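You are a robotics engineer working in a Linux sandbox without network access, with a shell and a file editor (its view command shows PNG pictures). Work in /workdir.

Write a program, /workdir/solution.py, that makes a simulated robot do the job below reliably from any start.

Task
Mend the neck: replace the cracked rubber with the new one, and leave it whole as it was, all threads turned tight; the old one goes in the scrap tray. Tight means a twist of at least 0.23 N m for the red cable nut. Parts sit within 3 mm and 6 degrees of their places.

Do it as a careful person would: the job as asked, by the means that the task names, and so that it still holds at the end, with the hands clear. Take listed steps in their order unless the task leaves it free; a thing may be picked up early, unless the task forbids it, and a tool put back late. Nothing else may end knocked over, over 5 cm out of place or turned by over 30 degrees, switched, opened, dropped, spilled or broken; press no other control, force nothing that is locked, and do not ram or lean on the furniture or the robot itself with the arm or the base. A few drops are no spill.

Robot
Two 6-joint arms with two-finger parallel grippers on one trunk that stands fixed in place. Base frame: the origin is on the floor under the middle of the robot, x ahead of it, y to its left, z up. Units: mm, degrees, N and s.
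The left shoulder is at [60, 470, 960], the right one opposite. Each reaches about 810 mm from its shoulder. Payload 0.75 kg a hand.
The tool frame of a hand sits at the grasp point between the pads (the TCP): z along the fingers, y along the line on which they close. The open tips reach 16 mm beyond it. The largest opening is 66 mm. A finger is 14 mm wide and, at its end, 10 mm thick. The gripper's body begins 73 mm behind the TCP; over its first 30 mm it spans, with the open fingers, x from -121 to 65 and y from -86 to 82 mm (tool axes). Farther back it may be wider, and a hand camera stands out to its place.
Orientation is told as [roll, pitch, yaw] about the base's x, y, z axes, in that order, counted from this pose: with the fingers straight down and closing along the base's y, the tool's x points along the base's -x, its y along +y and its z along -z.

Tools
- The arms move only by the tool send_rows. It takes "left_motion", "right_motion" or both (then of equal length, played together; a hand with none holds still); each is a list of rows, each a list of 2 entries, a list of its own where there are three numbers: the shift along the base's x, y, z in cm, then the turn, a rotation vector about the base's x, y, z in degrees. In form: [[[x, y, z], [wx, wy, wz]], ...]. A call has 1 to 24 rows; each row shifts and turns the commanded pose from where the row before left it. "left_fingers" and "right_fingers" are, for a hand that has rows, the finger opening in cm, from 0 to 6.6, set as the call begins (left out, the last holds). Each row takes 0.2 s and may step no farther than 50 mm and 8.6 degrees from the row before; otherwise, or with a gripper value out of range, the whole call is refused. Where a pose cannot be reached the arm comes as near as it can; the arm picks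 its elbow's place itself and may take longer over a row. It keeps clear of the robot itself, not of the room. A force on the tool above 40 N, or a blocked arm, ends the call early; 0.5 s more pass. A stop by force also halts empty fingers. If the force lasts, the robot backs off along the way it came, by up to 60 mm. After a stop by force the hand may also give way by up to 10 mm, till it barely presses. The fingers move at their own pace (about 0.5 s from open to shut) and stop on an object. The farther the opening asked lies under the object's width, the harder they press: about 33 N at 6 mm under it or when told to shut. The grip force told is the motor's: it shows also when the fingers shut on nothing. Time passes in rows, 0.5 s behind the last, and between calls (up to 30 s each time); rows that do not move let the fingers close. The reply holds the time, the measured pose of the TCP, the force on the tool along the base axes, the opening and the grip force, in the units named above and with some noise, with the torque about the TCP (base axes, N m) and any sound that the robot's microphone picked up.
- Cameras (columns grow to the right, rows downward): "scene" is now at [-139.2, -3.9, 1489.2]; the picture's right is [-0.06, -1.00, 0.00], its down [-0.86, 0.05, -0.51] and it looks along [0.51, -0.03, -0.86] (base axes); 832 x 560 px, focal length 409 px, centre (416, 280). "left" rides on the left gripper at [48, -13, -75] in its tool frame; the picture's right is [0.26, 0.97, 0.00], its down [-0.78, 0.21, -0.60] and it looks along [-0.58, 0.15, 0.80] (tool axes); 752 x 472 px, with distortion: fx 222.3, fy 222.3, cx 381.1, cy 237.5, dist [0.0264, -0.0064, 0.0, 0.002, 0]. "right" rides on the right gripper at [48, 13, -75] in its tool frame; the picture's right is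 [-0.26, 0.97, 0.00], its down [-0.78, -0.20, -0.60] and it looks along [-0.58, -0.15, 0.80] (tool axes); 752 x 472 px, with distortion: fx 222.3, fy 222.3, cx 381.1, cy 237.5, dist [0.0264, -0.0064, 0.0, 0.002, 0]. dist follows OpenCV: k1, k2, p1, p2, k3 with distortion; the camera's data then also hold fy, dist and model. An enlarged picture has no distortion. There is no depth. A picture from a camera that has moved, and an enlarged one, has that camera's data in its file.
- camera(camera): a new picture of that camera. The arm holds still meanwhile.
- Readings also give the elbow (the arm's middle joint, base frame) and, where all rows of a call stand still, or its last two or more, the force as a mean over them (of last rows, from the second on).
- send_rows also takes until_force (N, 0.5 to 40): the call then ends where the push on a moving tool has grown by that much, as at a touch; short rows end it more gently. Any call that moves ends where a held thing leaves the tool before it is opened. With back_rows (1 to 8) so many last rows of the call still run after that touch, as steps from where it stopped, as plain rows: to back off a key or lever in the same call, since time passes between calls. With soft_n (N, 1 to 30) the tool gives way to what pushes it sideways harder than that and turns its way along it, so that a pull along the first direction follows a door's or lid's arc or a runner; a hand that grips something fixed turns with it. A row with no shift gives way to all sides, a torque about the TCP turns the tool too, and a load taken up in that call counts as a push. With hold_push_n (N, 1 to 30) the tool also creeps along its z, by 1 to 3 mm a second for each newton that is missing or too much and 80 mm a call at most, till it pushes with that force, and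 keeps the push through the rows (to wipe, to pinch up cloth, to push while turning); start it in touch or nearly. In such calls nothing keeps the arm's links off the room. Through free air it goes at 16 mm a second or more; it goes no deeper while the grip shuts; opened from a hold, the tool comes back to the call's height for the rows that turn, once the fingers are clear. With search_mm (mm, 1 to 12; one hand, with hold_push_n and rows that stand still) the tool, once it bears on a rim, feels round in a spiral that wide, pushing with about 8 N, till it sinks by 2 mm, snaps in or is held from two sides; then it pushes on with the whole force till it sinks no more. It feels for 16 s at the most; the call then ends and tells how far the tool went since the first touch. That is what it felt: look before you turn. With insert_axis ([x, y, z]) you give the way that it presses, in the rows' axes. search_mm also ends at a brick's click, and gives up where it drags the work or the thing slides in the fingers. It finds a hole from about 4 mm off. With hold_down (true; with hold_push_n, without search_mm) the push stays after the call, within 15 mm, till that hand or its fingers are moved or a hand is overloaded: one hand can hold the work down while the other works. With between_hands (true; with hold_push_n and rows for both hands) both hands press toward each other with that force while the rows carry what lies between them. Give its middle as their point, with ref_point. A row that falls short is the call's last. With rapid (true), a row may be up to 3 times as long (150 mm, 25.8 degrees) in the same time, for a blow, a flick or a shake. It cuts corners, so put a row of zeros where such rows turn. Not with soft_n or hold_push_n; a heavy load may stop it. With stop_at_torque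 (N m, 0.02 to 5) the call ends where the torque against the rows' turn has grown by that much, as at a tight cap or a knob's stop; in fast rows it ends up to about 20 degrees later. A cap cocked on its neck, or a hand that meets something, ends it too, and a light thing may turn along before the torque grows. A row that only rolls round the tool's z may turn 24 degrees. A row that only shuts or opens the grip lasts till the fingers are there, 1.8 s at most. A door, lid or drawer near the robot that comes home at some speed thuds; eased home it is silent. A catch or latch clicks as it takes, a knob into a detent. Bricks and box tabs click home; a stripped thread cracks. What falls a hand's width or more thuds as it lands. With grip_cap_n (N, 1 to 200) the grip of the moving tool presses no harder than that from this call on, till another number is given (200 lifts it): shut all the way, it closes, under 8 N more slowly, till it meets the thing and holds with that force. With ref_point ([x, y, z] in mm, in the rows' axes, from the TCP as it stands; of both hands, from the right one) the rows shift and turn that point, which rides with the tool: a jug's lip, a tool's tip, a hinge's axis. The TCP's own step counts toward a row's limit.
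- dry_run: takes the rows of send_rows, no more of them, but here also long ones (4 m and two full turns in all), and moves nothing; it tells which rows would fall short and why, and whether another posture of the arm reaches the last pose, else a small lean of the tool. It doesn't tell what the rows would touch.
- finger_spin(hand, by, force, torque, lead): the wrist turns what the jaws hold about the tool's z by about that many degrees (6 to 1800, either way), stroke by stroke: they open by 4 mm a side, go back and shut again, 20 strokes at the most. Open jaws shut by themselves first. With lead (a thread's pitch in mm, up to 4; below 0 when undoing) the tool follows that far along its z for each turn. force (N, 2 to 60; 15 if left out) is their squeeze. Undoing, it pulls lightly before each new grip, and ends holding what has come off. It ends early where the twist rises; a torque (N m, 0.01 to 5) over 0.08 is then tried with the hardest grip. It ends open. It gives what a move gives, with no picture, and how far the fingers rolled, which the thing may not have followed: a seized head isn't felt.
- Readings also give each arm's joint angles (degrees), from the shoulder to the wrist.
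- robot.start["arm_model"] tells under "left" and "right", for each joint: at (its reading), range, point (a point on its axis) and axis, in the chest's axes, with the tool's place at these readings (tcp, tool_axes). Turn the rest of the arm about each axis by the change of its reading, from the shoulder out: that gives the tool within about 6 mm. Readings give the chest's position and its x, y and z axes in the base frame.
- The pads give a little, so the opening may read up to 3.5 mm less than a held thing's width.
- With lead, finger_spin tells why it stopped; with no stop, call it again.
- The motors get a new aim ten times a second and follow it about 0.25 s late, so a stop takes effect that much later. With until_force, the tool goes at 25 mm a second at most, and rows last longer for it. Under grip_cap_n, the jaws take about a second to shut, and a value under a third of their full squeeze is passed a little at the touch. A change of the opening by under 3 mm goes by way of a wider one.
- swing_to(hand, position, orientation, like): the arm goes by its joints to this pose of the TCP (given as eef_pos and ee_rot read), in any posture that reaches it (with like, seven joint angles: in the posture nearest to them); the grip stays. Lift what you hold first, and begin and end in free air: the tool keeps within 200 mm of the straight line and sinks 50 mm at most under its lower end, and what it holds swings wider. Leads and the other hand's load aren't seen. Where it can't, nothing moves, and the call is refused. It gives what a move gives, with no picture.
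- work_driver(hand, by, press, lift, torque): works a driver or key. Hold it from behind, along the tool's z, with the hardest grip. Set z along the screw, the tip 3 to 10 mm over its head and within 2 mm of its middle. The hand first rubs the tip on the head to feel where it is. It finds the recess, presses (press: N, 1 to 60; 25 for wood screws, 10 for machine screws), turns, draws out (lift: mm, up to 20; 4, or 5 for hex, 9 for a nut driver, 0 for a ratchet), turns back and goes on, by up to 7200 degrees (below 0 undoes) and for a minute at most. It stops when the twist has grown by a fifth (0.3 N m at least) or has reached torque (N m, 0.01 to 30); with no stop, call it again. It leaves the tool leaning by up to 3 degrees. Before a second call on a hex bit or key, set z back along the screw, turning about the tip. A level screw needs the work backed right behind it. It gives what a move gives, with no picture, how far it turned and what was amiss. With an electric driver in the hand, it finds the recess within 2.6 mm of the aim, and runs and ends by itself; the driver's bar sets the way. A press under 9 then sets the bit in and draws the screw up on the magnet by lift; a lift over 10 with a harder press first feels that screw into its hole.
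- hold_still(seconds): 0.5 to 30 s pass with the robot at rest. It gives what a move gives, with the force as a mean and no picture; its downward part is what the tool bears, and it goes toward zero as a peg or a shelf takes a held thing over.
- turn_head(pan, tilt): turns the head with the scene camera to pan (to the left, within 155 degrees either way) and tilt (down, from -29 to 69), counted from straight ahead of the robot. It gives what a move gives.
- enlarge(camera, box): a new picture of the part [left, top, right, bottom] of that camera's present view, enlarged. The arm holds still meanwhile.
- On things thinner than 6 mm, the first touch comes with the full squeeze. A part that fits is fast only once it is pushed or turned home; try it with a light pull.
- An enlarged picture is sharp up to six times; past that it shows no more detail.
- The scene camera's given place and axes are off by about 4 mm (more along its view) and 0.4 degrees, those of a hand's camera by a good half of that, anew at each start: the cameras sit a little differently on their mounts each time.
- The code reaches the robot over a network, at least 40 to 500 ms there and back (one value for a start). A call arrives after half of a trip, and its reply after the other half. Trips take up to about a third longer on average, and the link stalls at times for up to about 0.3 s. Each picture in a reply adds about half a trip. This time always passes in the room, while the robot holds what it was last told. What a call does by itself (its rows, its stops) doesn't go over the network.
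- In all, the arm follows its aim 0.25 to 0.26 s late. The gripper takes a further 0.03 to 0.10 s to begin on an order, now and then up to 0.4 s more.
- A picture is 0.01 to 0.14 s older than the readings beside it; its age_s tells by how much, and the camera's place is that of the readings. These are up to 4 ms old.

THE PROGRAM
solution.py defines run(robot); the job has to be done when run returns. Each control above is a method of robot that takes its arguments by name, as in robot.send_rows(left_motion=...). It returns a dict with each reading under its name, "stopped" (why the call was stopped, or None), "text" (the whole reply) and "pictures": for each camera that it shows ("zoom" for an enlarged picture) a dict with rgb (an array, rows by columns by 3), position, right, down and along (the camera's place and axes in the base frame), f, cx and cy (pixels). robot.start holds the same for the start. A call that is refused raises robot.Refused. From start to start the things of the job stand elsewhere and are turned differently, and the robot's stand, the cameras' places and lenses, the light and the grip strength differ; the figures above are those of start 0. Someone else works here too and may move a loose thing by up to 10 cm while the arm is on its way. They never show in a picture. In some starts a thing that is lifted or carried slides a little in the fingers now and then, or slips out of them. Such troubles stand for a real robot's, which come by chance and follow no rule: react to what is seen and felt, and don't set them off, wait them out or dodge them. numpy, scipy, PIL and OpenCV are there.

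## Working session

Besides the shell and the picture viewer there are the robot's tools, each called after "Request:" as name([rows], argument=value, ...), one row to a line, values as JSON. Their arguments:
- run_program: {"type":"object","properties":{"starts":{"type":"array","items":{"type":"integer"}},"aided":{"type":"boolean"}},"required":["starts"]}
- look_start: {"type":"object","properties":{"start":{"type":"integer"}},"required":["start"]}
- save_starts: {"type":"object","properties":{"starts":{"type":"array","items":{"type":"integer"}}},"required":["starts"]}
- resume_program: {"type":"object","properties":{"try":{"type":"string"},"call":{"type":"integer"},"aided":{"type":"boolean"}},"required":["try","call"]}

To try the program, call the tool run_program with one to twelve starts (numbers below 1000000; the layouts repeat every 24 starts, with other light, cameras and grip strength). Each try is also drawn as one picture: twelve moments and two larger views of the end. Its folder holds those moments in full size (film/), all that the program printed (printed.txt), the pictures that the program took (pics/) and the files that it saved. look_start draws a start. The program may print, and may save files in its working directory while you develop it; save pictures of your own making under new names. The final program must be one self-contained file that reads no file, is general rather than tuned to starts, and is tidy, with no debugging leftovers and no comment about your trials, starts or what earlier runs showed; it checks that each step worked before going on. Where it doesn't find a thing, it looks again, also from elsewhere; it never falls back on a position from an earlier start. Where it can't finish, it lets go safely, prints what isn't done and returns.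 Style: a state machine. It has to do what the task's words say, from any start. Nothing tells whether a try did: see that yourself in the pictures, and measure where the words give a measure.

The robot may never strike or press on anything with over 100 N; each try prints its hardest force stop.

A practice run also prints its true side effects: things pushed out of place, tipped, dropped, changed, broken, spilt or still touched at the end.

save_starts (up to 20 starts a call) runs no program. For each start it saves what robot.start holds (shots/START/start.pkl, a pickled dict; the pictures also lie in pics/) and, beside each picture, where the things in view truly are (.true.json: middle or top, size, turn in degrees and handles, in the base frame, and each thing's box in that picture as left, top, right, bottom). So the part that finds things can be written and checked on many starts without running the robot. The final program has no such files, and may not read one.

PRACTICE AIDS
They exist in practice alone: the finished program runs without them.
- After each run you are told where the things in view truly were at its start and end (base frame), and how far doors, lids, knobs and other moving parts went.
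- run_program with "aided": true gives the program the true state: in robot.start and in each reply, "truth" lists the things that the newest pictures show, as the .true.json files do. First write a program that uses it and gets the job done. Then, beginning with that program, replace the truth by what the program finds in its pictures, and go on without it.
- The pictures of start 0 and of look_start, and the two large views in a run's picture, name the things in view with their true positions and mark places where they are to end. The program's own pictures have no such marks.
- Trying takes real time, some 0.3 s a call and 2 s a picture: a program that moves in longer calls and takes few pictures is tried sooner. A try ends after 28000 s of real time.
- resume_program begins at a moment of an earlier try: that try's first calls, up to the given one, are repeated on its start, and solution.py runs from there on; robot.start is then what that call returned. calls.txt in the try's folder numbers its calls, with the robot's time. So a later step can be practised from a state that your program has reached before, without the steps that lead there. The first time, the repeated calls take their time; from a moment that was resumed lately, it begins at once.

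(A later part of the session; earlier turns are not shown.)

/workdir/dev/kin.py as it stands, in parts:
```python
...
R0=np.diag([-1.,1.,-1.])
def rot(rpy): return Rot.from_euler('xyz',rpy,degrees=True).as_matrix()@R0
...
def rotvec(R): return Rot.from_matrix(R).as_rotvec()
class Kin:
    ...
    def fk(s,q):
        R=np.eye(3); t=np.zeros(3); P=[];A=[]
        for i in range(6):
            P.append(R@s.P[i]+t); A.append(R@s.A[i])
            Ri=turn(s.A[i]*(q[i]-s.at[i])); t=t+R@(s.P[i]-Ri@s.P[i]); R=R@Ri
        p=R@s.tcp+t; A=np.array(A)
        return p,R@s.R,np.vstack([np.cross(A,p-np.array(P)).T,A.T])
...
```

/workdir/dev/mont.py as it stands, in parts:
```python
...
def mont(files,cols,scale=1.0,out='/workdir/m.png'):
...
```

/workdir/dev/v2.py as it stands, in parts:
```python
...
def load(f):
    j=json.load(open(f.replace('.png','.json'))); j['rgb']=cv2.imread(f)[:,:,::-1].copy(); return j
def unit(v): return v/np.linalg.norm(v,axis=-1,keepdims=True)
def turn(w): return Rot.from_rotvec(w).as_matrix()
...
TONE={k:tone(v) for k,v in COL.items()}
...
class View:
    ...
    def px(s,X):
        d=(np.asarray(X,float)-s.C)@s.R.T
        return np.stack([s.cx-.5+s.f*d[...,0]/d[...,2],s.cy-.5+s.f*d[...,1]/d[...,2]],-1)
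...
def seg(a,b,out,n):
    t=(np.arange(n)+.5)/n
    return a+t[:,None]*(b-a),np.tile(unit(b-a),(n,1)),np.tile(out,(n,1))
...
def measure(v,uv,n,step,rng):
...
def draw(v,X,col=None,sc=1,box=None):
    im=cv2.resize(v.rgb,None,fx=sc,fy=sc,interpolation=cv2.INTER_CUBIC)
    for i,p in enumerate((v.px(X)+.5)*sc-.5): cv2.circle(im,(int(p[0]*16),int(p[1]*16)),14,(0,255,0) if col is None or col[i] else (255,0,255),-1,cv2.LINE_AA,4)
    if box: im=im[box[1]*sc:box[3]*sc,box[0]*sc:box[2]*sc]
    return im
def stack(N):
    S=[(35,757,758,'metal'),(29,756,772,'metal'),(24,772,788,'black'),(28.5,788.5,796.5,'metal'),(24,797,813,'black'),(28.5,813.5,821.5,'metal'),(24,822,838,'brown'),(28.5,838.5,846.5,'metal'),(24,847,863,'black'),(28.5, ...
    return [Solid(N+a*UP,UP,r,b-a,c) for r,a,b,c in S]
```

```bash
cd /workdir; cat > dev/a8.py <<'EOF'
import sys; sys.path.insert(0,'dev')
from v2 import *; from kin import rot; from mont import mont
from scipy.optimize import least_squares
np.set_printoptions(precision=2,suppress=True,linewidth=150)
def views(run,h,idx):
    am,log=pickle.load(open(run+'/log.pkl','rb'))
    E=[e for e in log if e['call'][0]=='enlarge']; fs=sorted(glob.glob(run+'/pics/*_zoom.png')); out=[]
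    for k in idx:
        e=E[k]; p=log[e['n']-2]; v=View(load(fs[k])); R=rot(p[h+'_ee_rot']); v.op=p[h+'_opening']
        v.C=R.T@(v.C-p[h+'_eef_pos']); v.R=v.R@R; out.append(v)
    Rm=Rot.from_matrix([v.R for v in out]).mean().as_matrix(); Cm=np.mean([v.C for v in out],0)
    for v in out: v.R=Rm.copy(); v.R0=Rm; v.C=Cm.copy(); v.C0=Cm
    return out
SETS=[views('runs/005_start0','left',[0,1,2]),views('runs/007_start2','left',[1,2,3,4]),views('runs/007_start7','right',[1,2,3,4]),views('runs/007_start13','left',[1,2,3,4]),views('runs/007_start14','right',[1,2,3,4])]
def model(g,op):
    # g: ax,bx,zA,zB,thick,b2x,c2x,c2y,y0
    out=[]
    for s in(1,-1):
        y=op/2+g[8]
        A=np.array([g[0],s*y,g[2]]);B=np.array([g[1],s*y,g[3]]);C=np.array([g[0],s*(y+g[4]),g[2]]);B2=np.array([g[5],s*y,-4]);C2=np.array([g[6],s*(y+g[7]),-4])
        for a,b,o,n in[(A,B,(0,-s,1),12),(B,B2,(-1,-s,0),14),(C,C2,(1,s,1),20),(A,C,(1,0,1),1)]: out.append(seg(a,b,np.array(o,float),n))
    return [np.vstack(x) for x in zip(*out)]
g=np.array([8.3,-1.6,15.7,15.5,1.4,-5.5,12,7,0.]); cams=np.zeros((len(SETS),6)); 
def setcam(v,c): v.C=v.C0+c[:3]; v.R=v.R0@turn(np.radians(c[3:])).T
for rng in (30,20,14,10,6,4,3,2):
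    obs=[]
    for i,S in enumerate(SETS):
        for v in S:
            setcam(v,cams[i]); X,T,M=model(g,v.op); uv=v.px(X); t=unit(v.px(X+.1*T)-uv); n=np.stack([-t[:,1],t[:,0]],1); n*=np.sign(((v.px(X+.1*M)-uv)*n).sum(1))[:,None]
            q,w=measure(v,uv,n,np.tile(TONE['table']-TONE['black'],(len(X),1)),rng*v.f/600); w*=(uv[:,0]>3)&(uv[:,0]<748)&(uv[:,1]>3)&(uv[:,1]<468)
            obs.append((i,v,q,n,w))
    def f(x):
        g=x[:9]; cams=x[9:].reshape(-1,6); r=[]
        for i,v,q,n,w in obs:
            setcam(v,cams[i]); r.append(((v.px(model(g,v.op)[0])-q)*n).sum(1)*w)
        return np.concatenate(r+[cams[:,:3].ravel()*.05,cams[:,3:].ravel()*1])
    r=least_squares(f,np.r_[g,cams.ravel()],loss='cauchy',f_scale=max(rng/5,.4),max_nfev=8); g=r.x[:9]; cams=r.x[9:].reshape(-1,6)
    print(rng,g,np.median(abs(r.fun[r.fun!=0])))
for S,c in zip(SETS,cams): print('given',S[0].C0,'true',S[0].C0+c[:3],c[3:])
mont([draw(v,model(g,v.op)[0]) for v in SETS[0][:1]+SETS[0][2:]+SETS[2][1:3]],2,0.8)
EOF
python3 dev/a8.py 2>&1 | cut -c1-220
```

```text
Traceback (most recent call last):
  File "/workdir/dev/a8.py", line 14, in <module>
    SETS=[views('runs/005_start0','left',[0,1,2]),views('runs/007_start2','left',[1,2,3,4]),views('runs/007_start7','right',[1,2,3,4]),views('runs/007_start13','left',[1,2,3,4]),views('runs/007_start14','right',[1,2,3,4]
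                                                                                                                                       ~~~~~^^^^^^^^^^^^^^^^^^^^^^^^^^^^^^^^^^^^^
  File "/workdir/dev/a8.py", line 6, in views
    am,log=pickle.load(open(run+'/log.pkl','rb'))
                       ~~~~^^^^^^^^^^^^^^^^^^^^^
FileNotFoundError: [Errno 2] No such file or directory: 'runs/007_start13/log.pkl'
```

View /workdir/m.png

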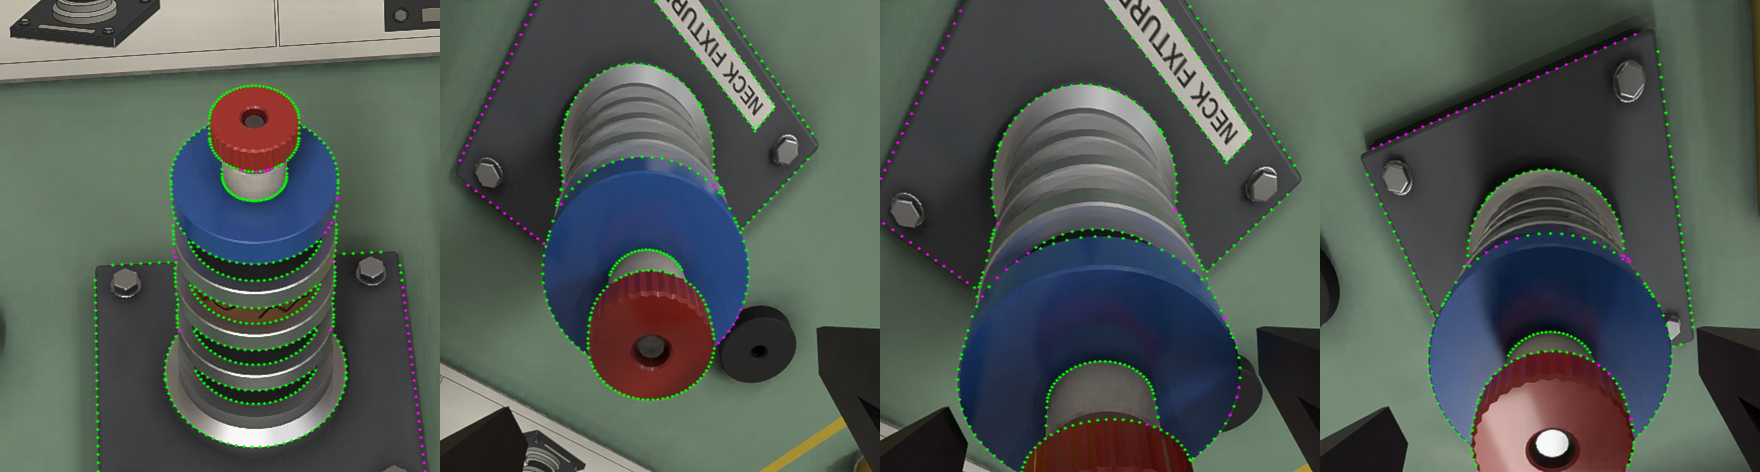

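```bash
cd /workdir && ls && ls dev runs && cat dev/base.py dev/kin.py dev/arm0.py
```

```text
dev
m.png
m2.png
m_scene.png
pics
runs
shots
solution.py
start0
dev:
a1.py
a2.py
a3.py
a4.py
a5.py
a6.py
a7.py
a8.py
arm0.py
base.py
e1.py
e2.py
e3.py
e4.py
kin.py
mont.py
v0.py
v1.py
v2.py

runs:
003_start0
004_start0
005_start0
006_start0
007_start13
007_start14
007_start2
007_start7
import numpy as np, pickle, time, os
from scipy.spatial.transform import Rotation as Rot
R0=np.diag([-1.,1.,-1.])
def rot(rpy): return Rot.from_euler('xyz',rpy,degrees=True).as_matrix()@R0
def proj(p, X):
    d=np.array(X)-p['position']
    z=d@p['along']
    return p['cx']+p['f']*(d@p['right'])/z, p['cy']+p['f']*(d@p['down'])/z
class Bot:
    def __init__(s,robot):
        s.robot=robot; s.r=robot.start; s.log=[]; s.n=0; s.st=dict(robot.start)
    def call(s,name,**kw):
        r=getattr(s.robot,name)(**kw); s.n+=1
        s.r=r; s.st.update(r)
        e={k:v for k,v in r.items() if k!='pictures'}
        e['pics']={c:{k:v for k,v in p.items() if k!='rgb'} for c,p in r.get('pictures',{}).items()}
        e['call']=(name,kw); e['n']=s.n
        s.log.append(e)
        return r
    def save(s): pickle.dump((s.robot.start['arm_model'] if 'arm_model' in s.robot.start else None,s.log),open('log.pkl','wb'))
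    def pose(s,h): return np.array(s.st[h+'_eef_pos']),rot(s.st[h+'_ee_rot'])
    def show(s,h,tag=''):
        r=s.st
        print(s.n,tag,'t',r['t'],r[h+'_eef_pos'],r[h+'_ee_rot'],'F',r[h+'_wrist_force'],'T',r[h+'_ft_torque'],'op',r[h+'_opening'],r[h+'_grasp_force'],r[h+'_joint angles'],r['stopped'])
    def rel(s,h,d,w=(0,0,0),step=20,astep=6,n=None,fingers=None,tail=0,**kw):
        d=np.array(d,float); w=np.array(w,float)
        if n is None: n=int(max(1,np.ceil(np.linalg.norm(d)/step),np.ceil(np.linalg.norm(w)/astep)))
        rows=[[list(d/n/10),list(w/n)]]*n+[[[0,0,0],[0,0,0]]]*tail
        while rows:
            k=dict(kw); k[h+'_motion']=rows[:24]; rows=rows[24:]
            if fingers is not None: k[h+'_fingers']=fingers/10
            r=s.call('send_rows',**k)
            if r['stopped']: break
        return r
    def goto(s,h,p,R,it=2,**kw):
        for i in range(it):
            p0,Rr=s.pose(h)
            w=Rot.from_matrix(R@Rr.T).as_rotvec(degrees=True)
            s.rel(h,np.array(p)-p0,w,tail=1,**kw); s.show(h,'goto')
    def zoom(s,X,w=140):
        u,v=proj(s.scene,X); h=w*560/832
        return s.call('enlarge',camera='scene',box=[int(u-w/2),int(v-h/2),int(u+w/2),int(v+h/2)])
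    def head(s,pan,tilt):
        s.call('turn_head',pan=pan,tilt=tilt); s.scene=s.call('camera',camera='scene')['pictures']['scene']
import numpy as np
from scipy.spatial.transform import Rotation as Rot
R0=np.diag([-1.,1.,-1.])
def rot(rpy): return Rot.from_euler('xyz',rpy,degrees=True).as_matrix()@R0
def turn(w): return Rot.from_rotvec(w).as_matrix()
def rotvec(R): return Rot.from_matrix(R).as_rotvec()
class Kin:
    def __init__(s,m,chest):
        k=[0,1,3,4,5,6]
        s.at=np.radians(np.array(m['at'])[k]); s.P=np.array(m['point'])[k]+chest; s.A=np.array(m['axis'])[k]; s.A/=np.linalg.norm(s.A,axis=1)[:,None]
        s.tcp=np.array(m['tcp'])+chest; s.R=Rot.from_matrix(np.array(m['tool_axes']).T).as_matrix()
    def fk(s,q):
        R=np.eye(3); t=np.zeros(3); P=[];A=[]
        for i in range(6):
            P.append(R@s.P[i]+t); A.append(R@s.A[i])
            Ri=turn(s.A[i]*(q[i]-s.at[i])); t=t+R@(s.P[i]-Ri@s.P[i]); R=R@Ri
        p=R@s.tcp+t; A=np.array(A)
        return p,R@s.R,np.vstack([np.cross(A,p-np.array(P)).T,A.T])
    def ik(s,p,R,q):
        q=q.copy()
        for i in range(20):
            pp,RR,J=s.fk(q); e=np.r_[p-pp,rotvec(R@RR.T)]
            dq=np.linalg.solve(J,e); q+=dq*min(1,0.3/max(abs(dq).max(),1e-9))
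            if abs(dq).max()<1e-6: break
        return q
class Arm:
    def __init__(s,b,h):
        s.b,s.h=b,h; st=b.robot.start
        s.K=Kin(st['arm_model'][h],np.array(st['chest position']))
        s.q=s.K.at.copy(); s.sense(); s.cp,s.cR=s.p.copy(),s.R.copy(); s.c=s.q.copy()
        s.x=np.radians(np.array([[0,-.6,0,0,-.5,0],[.18,.7,.55,.2,.4,.22]]).T)
        s.P=np.array([np.diag(np.radians([.5,.15])**2)]*6)
        s.shoulder=s.K.P[1]
    def sense(s):
        s.p,s.R=s.b.pose(s.h); j=np.radians(np.array(s.b.st[s.h+'_joint angles'])[[0,1,3,4,5,6]])
        s.q=s.K.ik(s.p,s.R,j)
    def pose_for(s,X,lean,yaw=0):
        d=np.array(X[:2])-s.shoulder[:2]; az=np.arctan2(d[1],d[0])
        return turn([0,0,az+np.radians(yaw)])@rot([0,-lean,0])
    def play(s,cs,**kw):
        while cs:
            rows=[]
            for c in cs[:24]:
                p,R,_=s.K.fk(c); rows.append([list((p-s.cp)/10),list(np.degrees(rotvec(R@s.cR.T)))]); s.cp,s.cR,s.c=p,R,c
            cs=cs[24:]
            r=s.b.call('send_rows',**{s.h+'_motion':rows},**kw); s.sense()
            if r['stopped']: print('STOP',r['stopped']); return False
        return True
    def move(s,p,R,step=30,astep=7,tail=1,learn=True,fingers=None):
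        q0=s.q.copy(); w=rotvec(R@s.R.T); d=np.array(p)-s.p
        n=int(max(1,np.ceil(np.linalg.norm(d)/step),np.ceil(np.degrees(np.linalg.norm(w))/astep)))
        q=s.q.copy(); cs=[]; at=q.copy(); sg=np.zeros(6); eps=np.radians([.02,.03,.04,.06,.06,.1])
        for k in range(1,n+1):
            q=s.K.ik(s.p+d*k/n,turn(w*k/n)@s.R,q)
            go=abs(q-at)>eps; sg=np.where(go,np.sign(q-at),0*sg); at=np.where(go,q,at)
            cs.append(q+s.x[:,0]+sg*s.x[:,1])
        kw={} if fingers is None else {s.h+'_fingers':fingers/10}
        ok=s.play(cs+[cs[-1]]*tail,**kw)
        if learn:
            lag=s.c-s.q; trav=np.degrees(abs(s.q-q0))
            for i in range(6):
                s.P[i][0,0]+=np.radians(0.03)**2*(1+trav[:5].max()+0.1*trav[5])
                if sg[i]!=0 and trav[i]>0.1:
                    H=np.array([1,sg[i]]); Kk=s.P[i]@H/(H@s.P[i]@H+np.radians(.08)**2)
                    s.x[i]+=Kk*(lag[i]-H@s.x[i]); s.P[i]-=np.outer(Kk,H@s.P[i])
                else:
                    s.x[i,0]=np.clip(s.x[i,0],lag[i]-s.x[i,1],lag[i]+s.x[i,1])
        print(s.b.n,'t',s.b.st['t'],'d',d.round(1),'err',(s.p-p).round(1),np.degrees(rotvec(s.R@R.T)).round(1),'sg',sg,'lag',np.degrees(s.c-s.q).round(2),'dq',np.degrees(s.q-q).round(2))
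        return ok
```

```bash
cd /workdir && cat dev/v2.py && cat dev/a8.py && cat dev/mont.py
```

```text
import numpy as np, cv2, json, glob, pickle
from scipy.spatial.transform import Rotation as Rot
from collections import namedtuple
UP=np.array([0,0,1.])
def load(f):
    j=json.load(open(f.replace('.png','.json'))); j['rgb']=cv2.imread(f)[:,:,::-1].copy(); return j
def unit(v): return v/np.linalg.norm(v,axis=-1,keepdims=True)
def turn(w): return Rot.from_rotvec(w).as_matrix()
def rotvec(R): return Rot.from_matrix(R).as_rotvec()
COL=dict(table=(108,138,115),plate=(68,68,76),label=(200,195,190),metal=(150,150,150),blue=(40,75,150),red=(150,45,40),black=(32,32,33),white=(170,170,168),brown=(130,85,45))
WH=np.array([[1,1,1],[1,-1,0],[1,1,-2.]]); WH=unit(WH)*np.array([[.4],[1],[1]])
def tone(rgb): return (np.log(np.asarray(rgb,np.float32)+25)@WH.T).astype(np.float32)
TONE={k:tone(v) for k,v in COL.items()}
Solid=namedtuple('Solid','base axis r h colour')
class View:
    def __init__(s,j):
        s.C=np.array(j['position'],float); R=np.array([j['right'],j['down'],j['along']],float)
        u,_,vt=np.linalg.svd(R); s.R=u@vt
        s.f,s.cx,s.cy=j['f'],j['cx'],j['cy']; s.rgb=j['rgb']
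        s.img=cv2.GaussianBlur(s.rgb.astype(np.float32),(0,0),0.7)
    def px(s,X):
        d=(np.asarray(X,float)-s.C)@s.R.T
        return np.stack([s.cx-.5+s.f*d[...,0]/d[...,2],s.cy-.5+s.f*d[...,1]/d[...,2]],-1)
    def ray(s,uv):
        uv=np.asarray(uv,float)
        return unit(np.stack([(uv[...,0]-s.cx+.5)/s.f,(uv[...,1]-s.cy+.5)/s.f,np.ones(uv.shape[:-1])],-1)@s.R)
    def at(s,uv,z):
        d=s.ray(uv); return s.C+d*((z-s.C[2])/d[...,2])[...,None]
    def sample(s,uv):
        uv=uv.astype(np.float32); sh=uv.shape[:-1]; uv=uv.reshape(sh[0],-1,2)
        return cv2.remap(s.img,uv[...,0],uv[...,1],cv2.INTER_LINEAR,borderMode=cv2.BORDER_REPLICATE).reshape(*sh,3)
def hits(C,D,s):
    o=C-s.base; oz=o@s.axis; dz=D@s.axis; op=o-oz*s.axis; dp=D-dz[:,None]*s.axis
    A=(dp*dp).sum(1)+1e-12; B=dp@op; disc=B*B-A*(op@op-s.r**2); q=np.sqrt(np.maximum(disc,0))
    dz=np.where(abs(dz)<1e-9,1e-9,dz); z0,z1=-oz/dz,(s.h-oz)/dz
    t0=np.maximum((-B-q)/A,np.minimum(z0,z1)); t1=np.minimum((-B+q)/A,np.maximum(z0,z1))
    return np.where((disc>0)&(t1>t0)&(t0>0),t0,np.inf)
def outline(C,s,n=72):
    a=s.axis; o=C-s.base; e1=unit(o-(o@a)*a); e2=np.cross(a,e1); rho=o@e1
    t=(np.arange(n)+.5)*2*np.pi/n; N=np.cos(t)[:,None]*e1+np.sin(t)[:,None]*e2
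    near=rho*np.cos(t)>s.r
    X=s.base+s.r*N+np.where(near,0,s.h)[:,None]*a; T=np.cross(a,N); tag=np.where(near,'b','t')
    if rho>s.r*1.1:
        t0=np.arccos(s.r/rho); m=max(2,int(s.h/2.5)); z=(np.arange(m)+.5)/m*s.h
        for sg in (1,-1):
            M=np.cos(t0)*e1+sg*np.sin(t0)*e2
            X=np.vstack([X,s.base+s.r*M+z[:,None]*a]); T=np.vstack([T,np.tile(a,(m,1))]); N=np.vstack([N,np.tile(M,(m,1))]); tag=np.r_[tag,['s']*m]
    return X,T,N,tag
def seg(a,b,out,n):
    t=(np.arange(n)+.5)/n
    return a+t[:,None]*(b-a),np.tile(unit(b-a),(n,1)),np.tile(out,(n,1))
G=dict(lx0=-54.5,lx1=-42,ly=32,pr=60,pz=751.5,lz=752)
def plate_edges(C,N):
    out=[]
    for k in range(4):
        o=turn(UP*k*np.pi/2); e,side=o[:,0],o[:,1]
        z=740 if (C-N)@e>60 else G['pz']; r=G['pr']
        out.append((*seg(N+r*e-55*side+z*UP,N+r*e+55*side+z*UP,e,30),'plate','pb' if z==740 else 'pt'))
    x0,x1,y=G['lx0'],G['lx1'],G['ly']
    for k,(a,b,e,n) in enumerate([((x0,-y),(x0,y),(-1,0,0),20),((x1,-y),(x1,y),(1,0,0),20),((x0,-y),(x1,-y),(0,-1,0),5),((x0,y),(x1,y),(0,1,0),5)]):
        out.append((*seg(N+[*a,G['lz']],N+[*b,G['lz']],np.array(e,float),n),'label',f'l{k}'))
    return out
def edges(v,N,solids):
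    groups=plate_edges(v.C,N)
    for i,s in enumerate(solids):
        X,T,M,tag=outline(v.C,s)
        for g in 'bts':
            m=tag==g
            if m.any(): groups.append((X[m],T[m],M[m],s.colour,f'{g}{i}'))
    X,T,M=[np.vstack([g[k] for g in groups]) for k in range(3)]
    cin=np.concatenate([[g[3]]*len(g[0]) for g in groups]); ids=np.concatenate([[g[4]]*len(g[0]) for g in groups])
    uv=v.px(X); t=unit(v.px(X+.1*T)-uv); n=np.stack([-t[:,1],t[:,0]],1); n*=np.sign(((v.px(X+.1*M)-uv)*n).sum(1))[:,None]
    L=np.linalg.norm(X-v.C,axis=1); ok=np.ones(len(X),bool)
    names=np.array([s.colour for s in solids]+['plate','table'])
    cols=[]
    for off in (-3,1,3.5):
        D=v.ray(uv+off*n); Ts=[hits(v.C,D,s) for s in solids]
        tp=(750-v.C[2])/D[:,2]; on=abs((v.C+tp[:,None]*D-N)[:,:2]).max(1)<60
        Ts=np.array(Ts+[np.where(on,tp,np.inf),np.full(len(X),1e4)])
        cols.append(names[Ts.argmin(0)])
        if off>0: ok&=Ts.min(0)>L-3
    ok&=(cols[1]==cols[2])&(cols[1]!=cin)&((cols[0]==cin)|(cin=='label')&(cols[0]=='plate')|(cin=='plate')&(cols[0]=='table'))
    H,W=v.img.shape[:2]; ok&=(uv[:,0]>4)&(uv[:,0]<W-5)&(uv[:,1]>4)&(uv[:,1]<H-5)
    step=np.array([TONE[b]-TONE[a] for a,b in zip(cin[ok],cols[1][ok])])
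    v.M=M[ok]; return X[ok],uv[ok],n[ok],step,ids[ok]
def measure(v,uv,n,step,rng):
    st=0.5 if rng<8 else 1.; m=int(rng/st)+int(2/st)+2; k=np.arange(-m,m+1)*st; t=np.stack([-n[:,1],n[:,0]],1)
    P=uv[:,None,None]+k[None,:,None,None]*n[:,None,None]+np.array([-1.5,0,1.5])[None,None,:,None]*t[:,None,None]
    I=v.sample(P).mean(2); Tn=tone(I); w=int(2/st)
    Dl=Tn[:,2*w:]-Tn[:,:-2*w]; size=np.linalg.norm(step,axis=1)[:,None]
    along=(Dl*unit(step)[:,None]).sum(2); cos=along/(np.linalg.norm(Dl,axis=2)+1e-6)
    good=np.clip(along/(0.5*size),0,1)*np.clip(cos,0,1)**2
    Gd=np.linalg.norm(I[:,2:]-I[:,:-2],axis=2)[:,w-1:I.shape[1]-w-1]; k=k[w:-w]
    pk=(Gd[:,1:-1]>=Gd[:,2:])&(Gd[:,1:-1]>Gd[:,:-2])
    sc=pk*good[:,1:-1]*np.minimum(Gd[:,1:-1]/(2*st)/5,1)
    i=(sc*np.exp(-0.5*(k[1:-1]/rng*1.2)**2)).argmax(1)+1; r=np.arange(len(uv))
    a,b,c=Gd[r,i-1],Gd[r,i],Gd[r,i+1]; d=k[i]+st*np.clip(0.5*(a-c)/np.minimum(a-2*b+c,-1e-6),-1,1)
    q=sc[r,i-1]
    return uv+d[:,None]*n,np.where(q>0.2,q,0)
def fit_cam(v,N,solids,rngs,prior=(20,0.1)):
    C0,R0=v.C.copy(),v.R.copy()
    for rng in rngs:
        X,uv,n,step,ids=edges(v,N,solids)
        q,w=measure(v,uv,n,step,rng)
        for it in range(3):
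            res=((v.px(X)-q)*n).sum(1)
            d=(X-v.C)@v.R.T
            g=np.stack([n[:,0],n[:,1],-(n[:,0]*d[:,0]+n[:,1]*d[:,1])/d[:,2]],1)*v.f/d[:,2:3]@v.R
            J=np.hstack([-g,-np.cross(X-v.C,g)])
            s=max(rng/3,0.7); W=w/(1+(res/s)**2)**2/s**2
            x=np.r_[v.C-C0,rotvec(v.R.T@R0)]
            P=np.diag([prior[0]**-2]*3+[prior[1]**-2]*3)
            H=J.T@(J*W[:,None])+P; dx=-np.linalg.solve(H,J.T@(W*res)+P@x)
            v.C=v.C+dx[:3]; v.R=v.R@turn(dx[3:]).T
    return X,ids,res,w,np.linalg.inv(H)
def draw(v,X,col=None,sc=1,box=None):
    im=cv2.resize(v.rgb,None,fx=sc,fy=sc,interpolation=cv2.INTER_CUBIC)
    for i,p in enumerate((v.px(X)+.5)*sc-.5): cv2.circle(im,(int(p[0]*16),int(p[1]*16)),14,(0,255,0) if col is None or col[i] else (255,0,255),-1,cv2.LINE_AA,4)
    if box: im=im[box[1]*sc:box[3]*sc,box[0]*sc:box[2]*sc]
    return im
def stack(N):
    S=[(35,757,758,'metal'),(29,756,772,'metal'),(24,772,788,'black'),(28.5,788.5,796.5,'metal'),(24,797,813,'black'),(28.5,813.5,821.5,'metal'),(24,822,838,'brown'),(28.5,838.5,846.5,'metal'),(24,847,863,'black'),(28.5,863.5,874.5,'blue'),(11,875.3,888.7,'white'),(15,894,905,'red')]
    return [Solid(N+a*UP,UP,r,b-a,c) for r,a,b,c in S]
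import sys; sys.path.insert(0,'dev')
from v2 import *; from kin import rot; from mont import mont
from scipy.optimize import least_squares
np.set_printoptions(precision=2,suppress=True,linewidth=150)
def views(run,h,idx):
    am,log=pickle.load(open(run+'/log.pkl','rb'))
    E=[e for e in log if e['call'][0]=='enlarge']; fs=sorted(glob.glob(run+'/pics/*_zoom.png')); out=[]
    for k in idx:
        e=E[k]; p=log[e['n']-2]; v=View(load(fs[k])); R=rot(p[h+'_ee_rot']); v.op=p[h+'_opening']
        v.C=R.T@(v.C-p[h+'_eef_pos']); v.R=v.R@R; out.append(v)
    Rm=Rot.from_matrix([v.R for v in out]).mean().as_matrix(); Cm=np.mean([v.C for v in out],0)
    for v in out: v.R=Rm.copy(); v.R0=Rm; v.C=Cm.copy(); v.C0=Cm
    return out
SETS=[views('runs/005_start0','left',[0,1,2]),views('runs/007_start2','left',[1,2,3,4]),views('runs/007_start7','right',[1,2,3,4]),views('runs/007_start13','left',[1,2,3,4]),views('runs/007_start14','right',[1,2,3,4])]
def model(g,op):
    # g: ax,bx,zA,zB,thick,b2x,c2x,c2y,y0
    out=[]
    for s in(1,-1):
        y=op/2+g[8]
        A=np.array([g[0],s*y,g[2]]);B=np.array([g[1],s*y,g[3]]);C=np.array([g[0],s*(y+g[4]),g[2]]);B2=np.array([g[5],s*y,-4]);C2=np.array([g[6],s*(y+g[7]),-4])
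        for a,b,o,n in[(A,B,(0,-s,1),12),(B,B2,(-1,-s,0),14),(C,C2,(1,s,1),20),(A,C,(1,0,1),1)]: out.append(seg(a,b,np.array(o,float),n))
    return [np.vstack(x) for x in zip(*out)]
g=np.array([8.3,-1.6,15.7,15.5,1.4,-5.5,12,7,0.]); cams=np.zeros((len(SETS),6)); 
def setcam(v,c): v.C=v.C0+c[:3]; v.R=v.R0@turn(np.radians(c[3:])).T
for rng in (30,20,14,10,6,4,3,2):
    obs=[]
    for i,S in enumerate(SETS):
        for v in S:
            setcam(v,cams[i]); X,T,M=model(g,v.op); uv=v.px(X); t=unit(v.px(X+.1*T)-uv); n=np.stack([-t[:,1],t[:,0]],1); n*=np.sign(((v.px(X+.1*M)-uv)*n).sum(1))[:,None]
            q,w=measure(v,uv,n,np.tile(TONE['table']-TONE['black'],(len(X),1)),rng*v.f/600); w*=(uv[:,0]>3)&(uv[:,0]<748)&(uv[:,1]>3)&(uv[:,1]<468)
            obs.append((i,v,q,n,w))
    def f(x):
        g=x[:9]; cams=x[9:].reshape(-1,6); r=[]
        for i,v,q,n,w in obs:
            setcam(v,cams[i]); r.append(((v.px(model(g,v.op)[0])-q)*n).sum(1)*w)
        return np.concatenate(r+[cams[:,:3].ravel()*.05,cams[:,3:].ravel()*1])
    r=least_squares(f,np.r_[g,cams.ravel()],loss='cauchy',f_scale=max(rng/5,.4),max_nfev=8); g=r.x[:9]; cams=r.x[9:].reshape(-1,6)
    print(rng,g,np.median(abs(r.fun[r.fun!=0])))
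for S,c in zip(SETS,cams): print('given',S[0].C0,'true',S[0].C0+c[:3],c[3:])
mont([draw(v,model(g,v.op)[0]) for v in SETS[0][:1]+SETS[0][2:]+SETS[2][1:3]],2,0.8)
import sys
from PIL import Image, ImageDraw
def mont(files,cols,scale=1.0,out='/workdir/m.png'):
    ims=[Image.open(f).convert('RGB') if isinstance(f,str) else Image.fromarray(f) for f in files]
    w=int(max(i.width for i in ims)*scale); h=int(max(i.height for i in ims)*scale)
    W=Image.new('RGB',(cols*w,((len(ims)+cols-1)//cols)*h))
    for k,i in enumerate(ims):
        i=i.resize((int(i.width*scale),int(i.height*scale)),Image.LANCZOS)
        if isinstance(files[k],str): ImageDraw.Draw(i).text((3,3),files[k].split('/')[-1],fill=(255,255,0))
        W.paste(i,((k%cols)*w,(k//cols)*h))
    W.save(out)
if __name__=='__main__':
    mont(sys.argv[3:],int(sys.argv[1]),float(sys.argv[2]))
```

```bash
cd /workdir && sed -i "s/views('runs\/007_start13','left',\[1,2,3,4\]),//" dev/a8.py && time python3 dev/a8.py; cat dev/e4.py
```

```text
30 [ 7.86 -2.33 16.   15.99  1.47 -4.56 12.63  8.18  0.17] 0.708004458654865
20 [ 8.36 -1.91 22.15 22.35  1.48 -5.16 14.13 10.62  0.08] 0.36557367365459215
14 [ 8.13 -2.1   0.69  0.74  1.57 -2.57  8.71  4.7  -0.01] 0.3072109474014811
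10 [ 8.44 -1.62 11.33 11.39  1.58 -3.42 10.76 10.42 -0.11] 0.2488500233278429
6 [ 8.34 -1.87 15.47 15.57  1.53 -4.17 12.25  9.84 -0.03] 0.2581239769683618
4 [ 8.39 -1.78 -1.18 -1.14  1.63 -2.06  8.91  3.01 -0.09] 0.2491122024814596
3 [ 8.48 -1.54 13.45 13.47  1.66 -3.43 11.64 10.24 -0.16] 0.22500553133221557
2 [ 8.44 -1.69 15.4  15.41  1.66 -3.85 12.22 10.34 -0.12] 0.21883782267182114
given [ 47.47 -11.16 -73.75] true [ 47.73 -10.15 -75.4 ] [ 0.31  0.2  -0.15]
given [ 46.42 -12.79 -73.63] true [ 48.31 -13.56 -73.74] [-0.02  0.19 -0.2 ]
given [ 47.76  12.37 -74.59] true [ 45.46  11.09 -72.29] [-0.36 -0.19  0.1 ]
given [ 47.56  12.78 -74.64] true [ 47.68  10.47 -78.17] [-0.28 -0.18 -0.24]
def run(robot):
    np.set_printoptions(precision=2,suppress=True,linewidth=200)
    b=Bot(robot)
    N=np.array([t for t in robot.start['truth'] if t['name']=='neck disc' or t['name']=='blue head plate'][0]['centre']); N[2]=0
    h='left' if N[1]>0 else 'right'; o='right' if h=='left' else 'left'; sg=1 if h=='left' else -1
    A=Arm(b,h); B=Arm(b,o)
    B.move([250,-sg*400,1080],B.pose_for([250,-sg*400],0))
    b.head(np.degrees(np.arctan2(N[1],N[0]+130)),48)
    b.zoom(N+[0,0,830])
    box=[190,0,566,236]
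    F=N+[-125,sg*60,0]
    A.move(F+[0,0,1000],A.pose_for(F,0)); A.move(F+[0,0,860],A.pose_for(F,0))
    b.call('enlarge',camera=h,box=[286,120,474,238])
    A.move(F+[0,0,860],A.pose_for(F,0),fingers=30,tail=2)
    b.call('enlarge',camera=h,box=[286,120,474,238])
    A.move(F+[0,0,1000],A.pose_for(F,12),fingers=66)
    for z,lean,yaw in [(980,12,0),(935,12,0),(885,12,0),(912,0,0),(912,0,120),(912,0,0),(912,0,-120),(935,12,0)]:
        for i in range(2):
            A.move(N+[0,0,z],A.pose_for(N,lean,yaw),step=30 if z>900 else 10)
        b.call('enlarge',camera=h,box=box)
    print(np.degrees(A.x.T))
    rs=np.random.RandomState(0)
    for k in range(6):
        A.move(N+[0,0,945]+rs.randn(3)*3,A.pose_for(N,12))
    print(np.degrees(A.x.T))
    b.save()
real	0m13.688s
user	0m17.487s
sys	0m0.189s
```

View /workdir/start0/pics/000_scene.png

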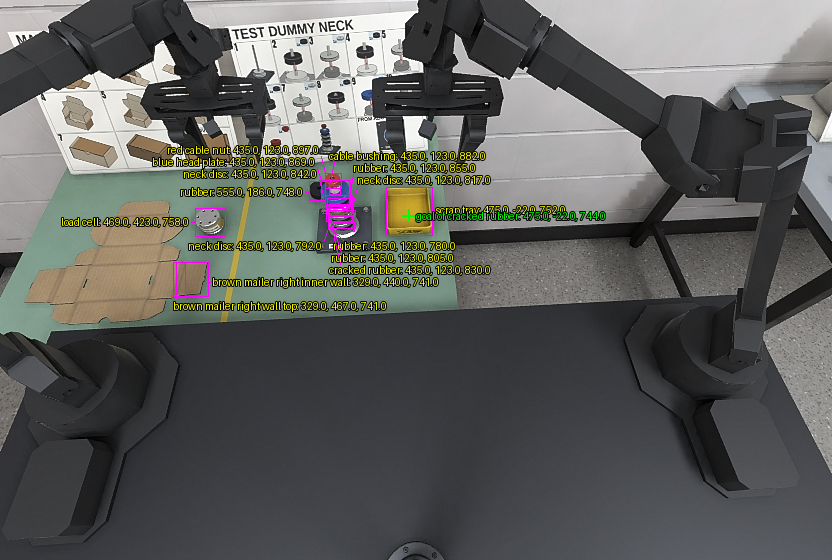

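View /workdir/m.png

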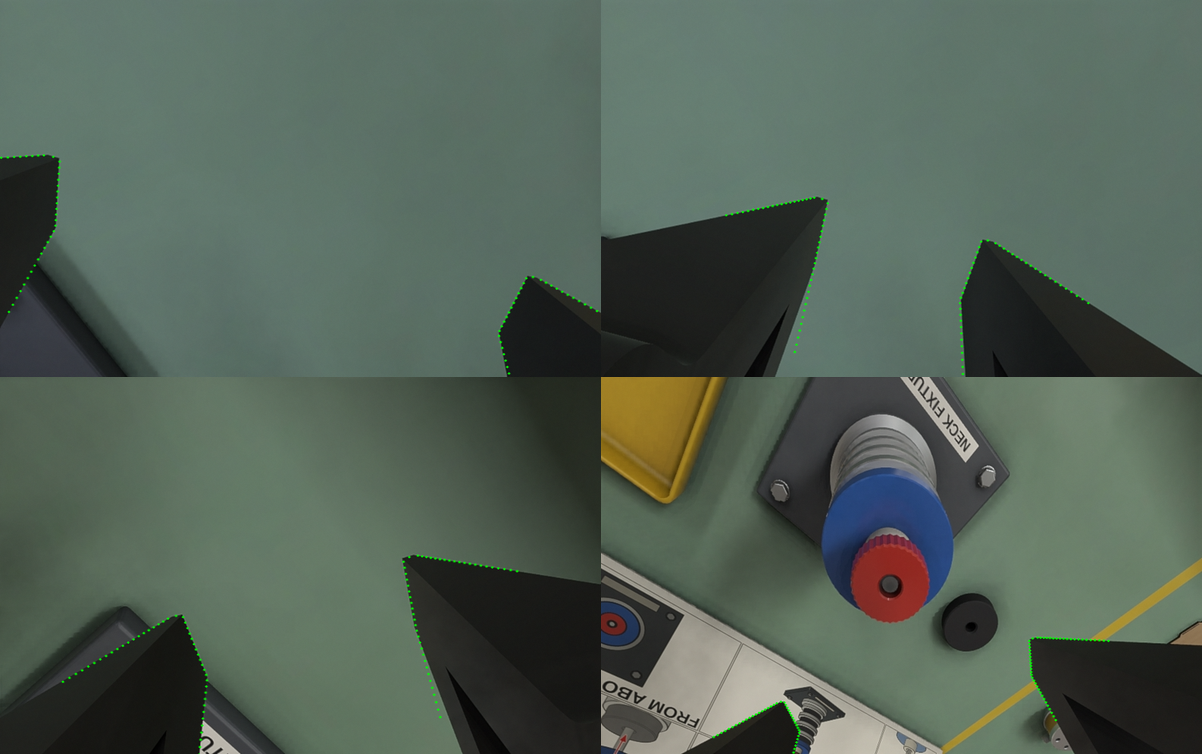

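```bash
cd /workdir
cat > /tmp/t.py <<'E'
import sys; sys.path.insert(0,'dev')
from kin import *; import pickle
np.set_printoptions(precision=2,suppress=True,linewidth=170)
am,log=pickle.load(open('runs/007_start2/log.pkl','rb'))
print(log[3]['text'])
print(am['left'])
K=Kin(am['left'],np.array(log[3]['chest position']))
E=[]
for e in log:
    if 'left_eef_pos' in e:
        q=np.radians(np.array(e['left_joint angles'])[[0,1,3,4,5,6]]); p,R,J=K.fk(q)
        E.append(np.r_[p-e['left_eef_pos'],np.degrees(rotvec(R@rot(e['left_ee_rot']).T))])
E=np.array(E); print(E.mean(0),E.std(0)); print(E[::4])
print(K.P,K.A,K.tcp, K.R.T@(K.P[5]-K.tcp))
E
python3 /tmp/t.py
```

```text
5.89 times; it has an f, cx and cy of its own
{'at': [49.28, 0.18, 0.0, 78.46, 0.01, 102.21, 49.07], 'range': [[-175.0, 175.0], [-104.0, 70.0], [0.0, 0.0], [2.0, 178.0], [-175.0, 175.0], [-105.0, 126.0], [-175.0, 175.0]], 'point': [[60.0, 470.0, -48.0], [60.0, 470.0, 0.0], [60.0, 470.0, 0.0], [99.5, 424.2, 299.8], [227.4, 275.5, 339.2], [291.3, 201.2, 358.9], [290.3, 202.4, 254.2]], 'axis': [[0.0, 0.0, -1.0], [0.7579, 0.6523, 0.0], [0.0, 0.0, 0.0], [0.7579, 0.6523, 0.0], [-0.6395, 0.7431, -0.1969], [0.758, 0.6523, -0.0001], [0.0098, -0.0113, 0.9999]], 'slides': [False, False, False, False, False, False, False], 'tcp': [289.4, 203.5, 159.2], 'tool_axes': [[-1.0, 0.0029, 0.009], [0.003, 0.9999, 0.0112], [-0.009, 0.0113, -0.9999]]}Traceback (most recent call last):
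  File "/tmp/t.py", line 7, in <module>
    K=Kin(am['left'],np.array(log[3]['chest position']))
                              ~~~~~~^^^^^^^^^^^^^^^^^^
KeyError: 'chest position'
```

```bash
cd /workdir && sed -i "s/log\[3\]/log[0]/g; s/^print(am.*//" /tmp/t.py && python3 /tmp/t.py
```

```text
t: 3.5
left_eef_pos: [289.5, 203.4, 1119.2]
left_ee_rot: [0.6, 0.5, -0.2]
left_wrist_force: [0.1, 0.2, -0.6]
left_ft_torque: [-0.01, 0.04, -0.01]
left_opening: 65.7
left_grasp_force: 0.2
left_joint angles: [49.3, 0.2, 0.0, 78.4, 0.0, 102.2, 49.1]
left_elbow: [98.0, 422.4, 1257.3]
right_eef_pos: [247.9, -401.0, 1087.8]
right_ee_rot: [1.0, -0.9, 20.3]
right_wrist_force: [2.4, 1.1, 1.4]
right_ft_torque: [0.04, -0.06, 0.03]
right_opening: 66.0
right_grasp_force: 0.1
right_joint angles: [19.1, -30.4, 0.0, 113.0, 1.0, 96.6, -1.1]
right_elbow: [-35.4, -505.4, 1253.1]
right joints allow a turn about the tool's z of: [170.0, -170.0]
chest position: [0.2, -0.1, 960.0]
chest axes: [[1.0, 0.0, 0.0], [0.0, 1.0, 0.0], [0.0, 0.0, 1.0]]
head pan, tilt: [12.8, 43.2]
[ 0.14 -0.08 -0.1   0.01  0.01  0.01] [0.3  0.24 0.24 0.04 0.04 0.05]
[[ 0.19 -0.24  0.18  0.01 -0.02  0.05]
 [ 0.03  0.08 -0.43  0.03  0.06 -0.06]
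 [-0.05 -0.21 -0.2   0.04  0.05 -0.04]
 [ 0.33 -0.33  0.11 -0.03 -0.03 -0.06]
 [ 0.23 -0.48  0.37 -0.03 -0.04 -0.  ]
 [ 0.11  0.24 -0.31  0.02  0.06 -0.03]
 [ 0.03 -0.3   0.15 -0.03 -0.03 -0.03]]
[[  60.2  469.9  912. ]
 [  60.2  469.9  960. ]
 [  99.7  424.1 1259.8]
 [ 227.6  275.4 1299.2]
 [ 291.5  201.1 1318.9]
 [ 290.5  202.3 1214.2]] [[ 0.    0.   -1.  ]
 [ 0.76  0.65  0.  ]
 [ 0.76  0.65  0.  ]
 [-0.64  0.74 -0.2 ]
 [ 0.76  0.65 -0.  ]
 [ 0.01 -0.01  1.  ]] [ 289.6  203.4 1119.2] [ -0.05  -0.03 -95.01]
```

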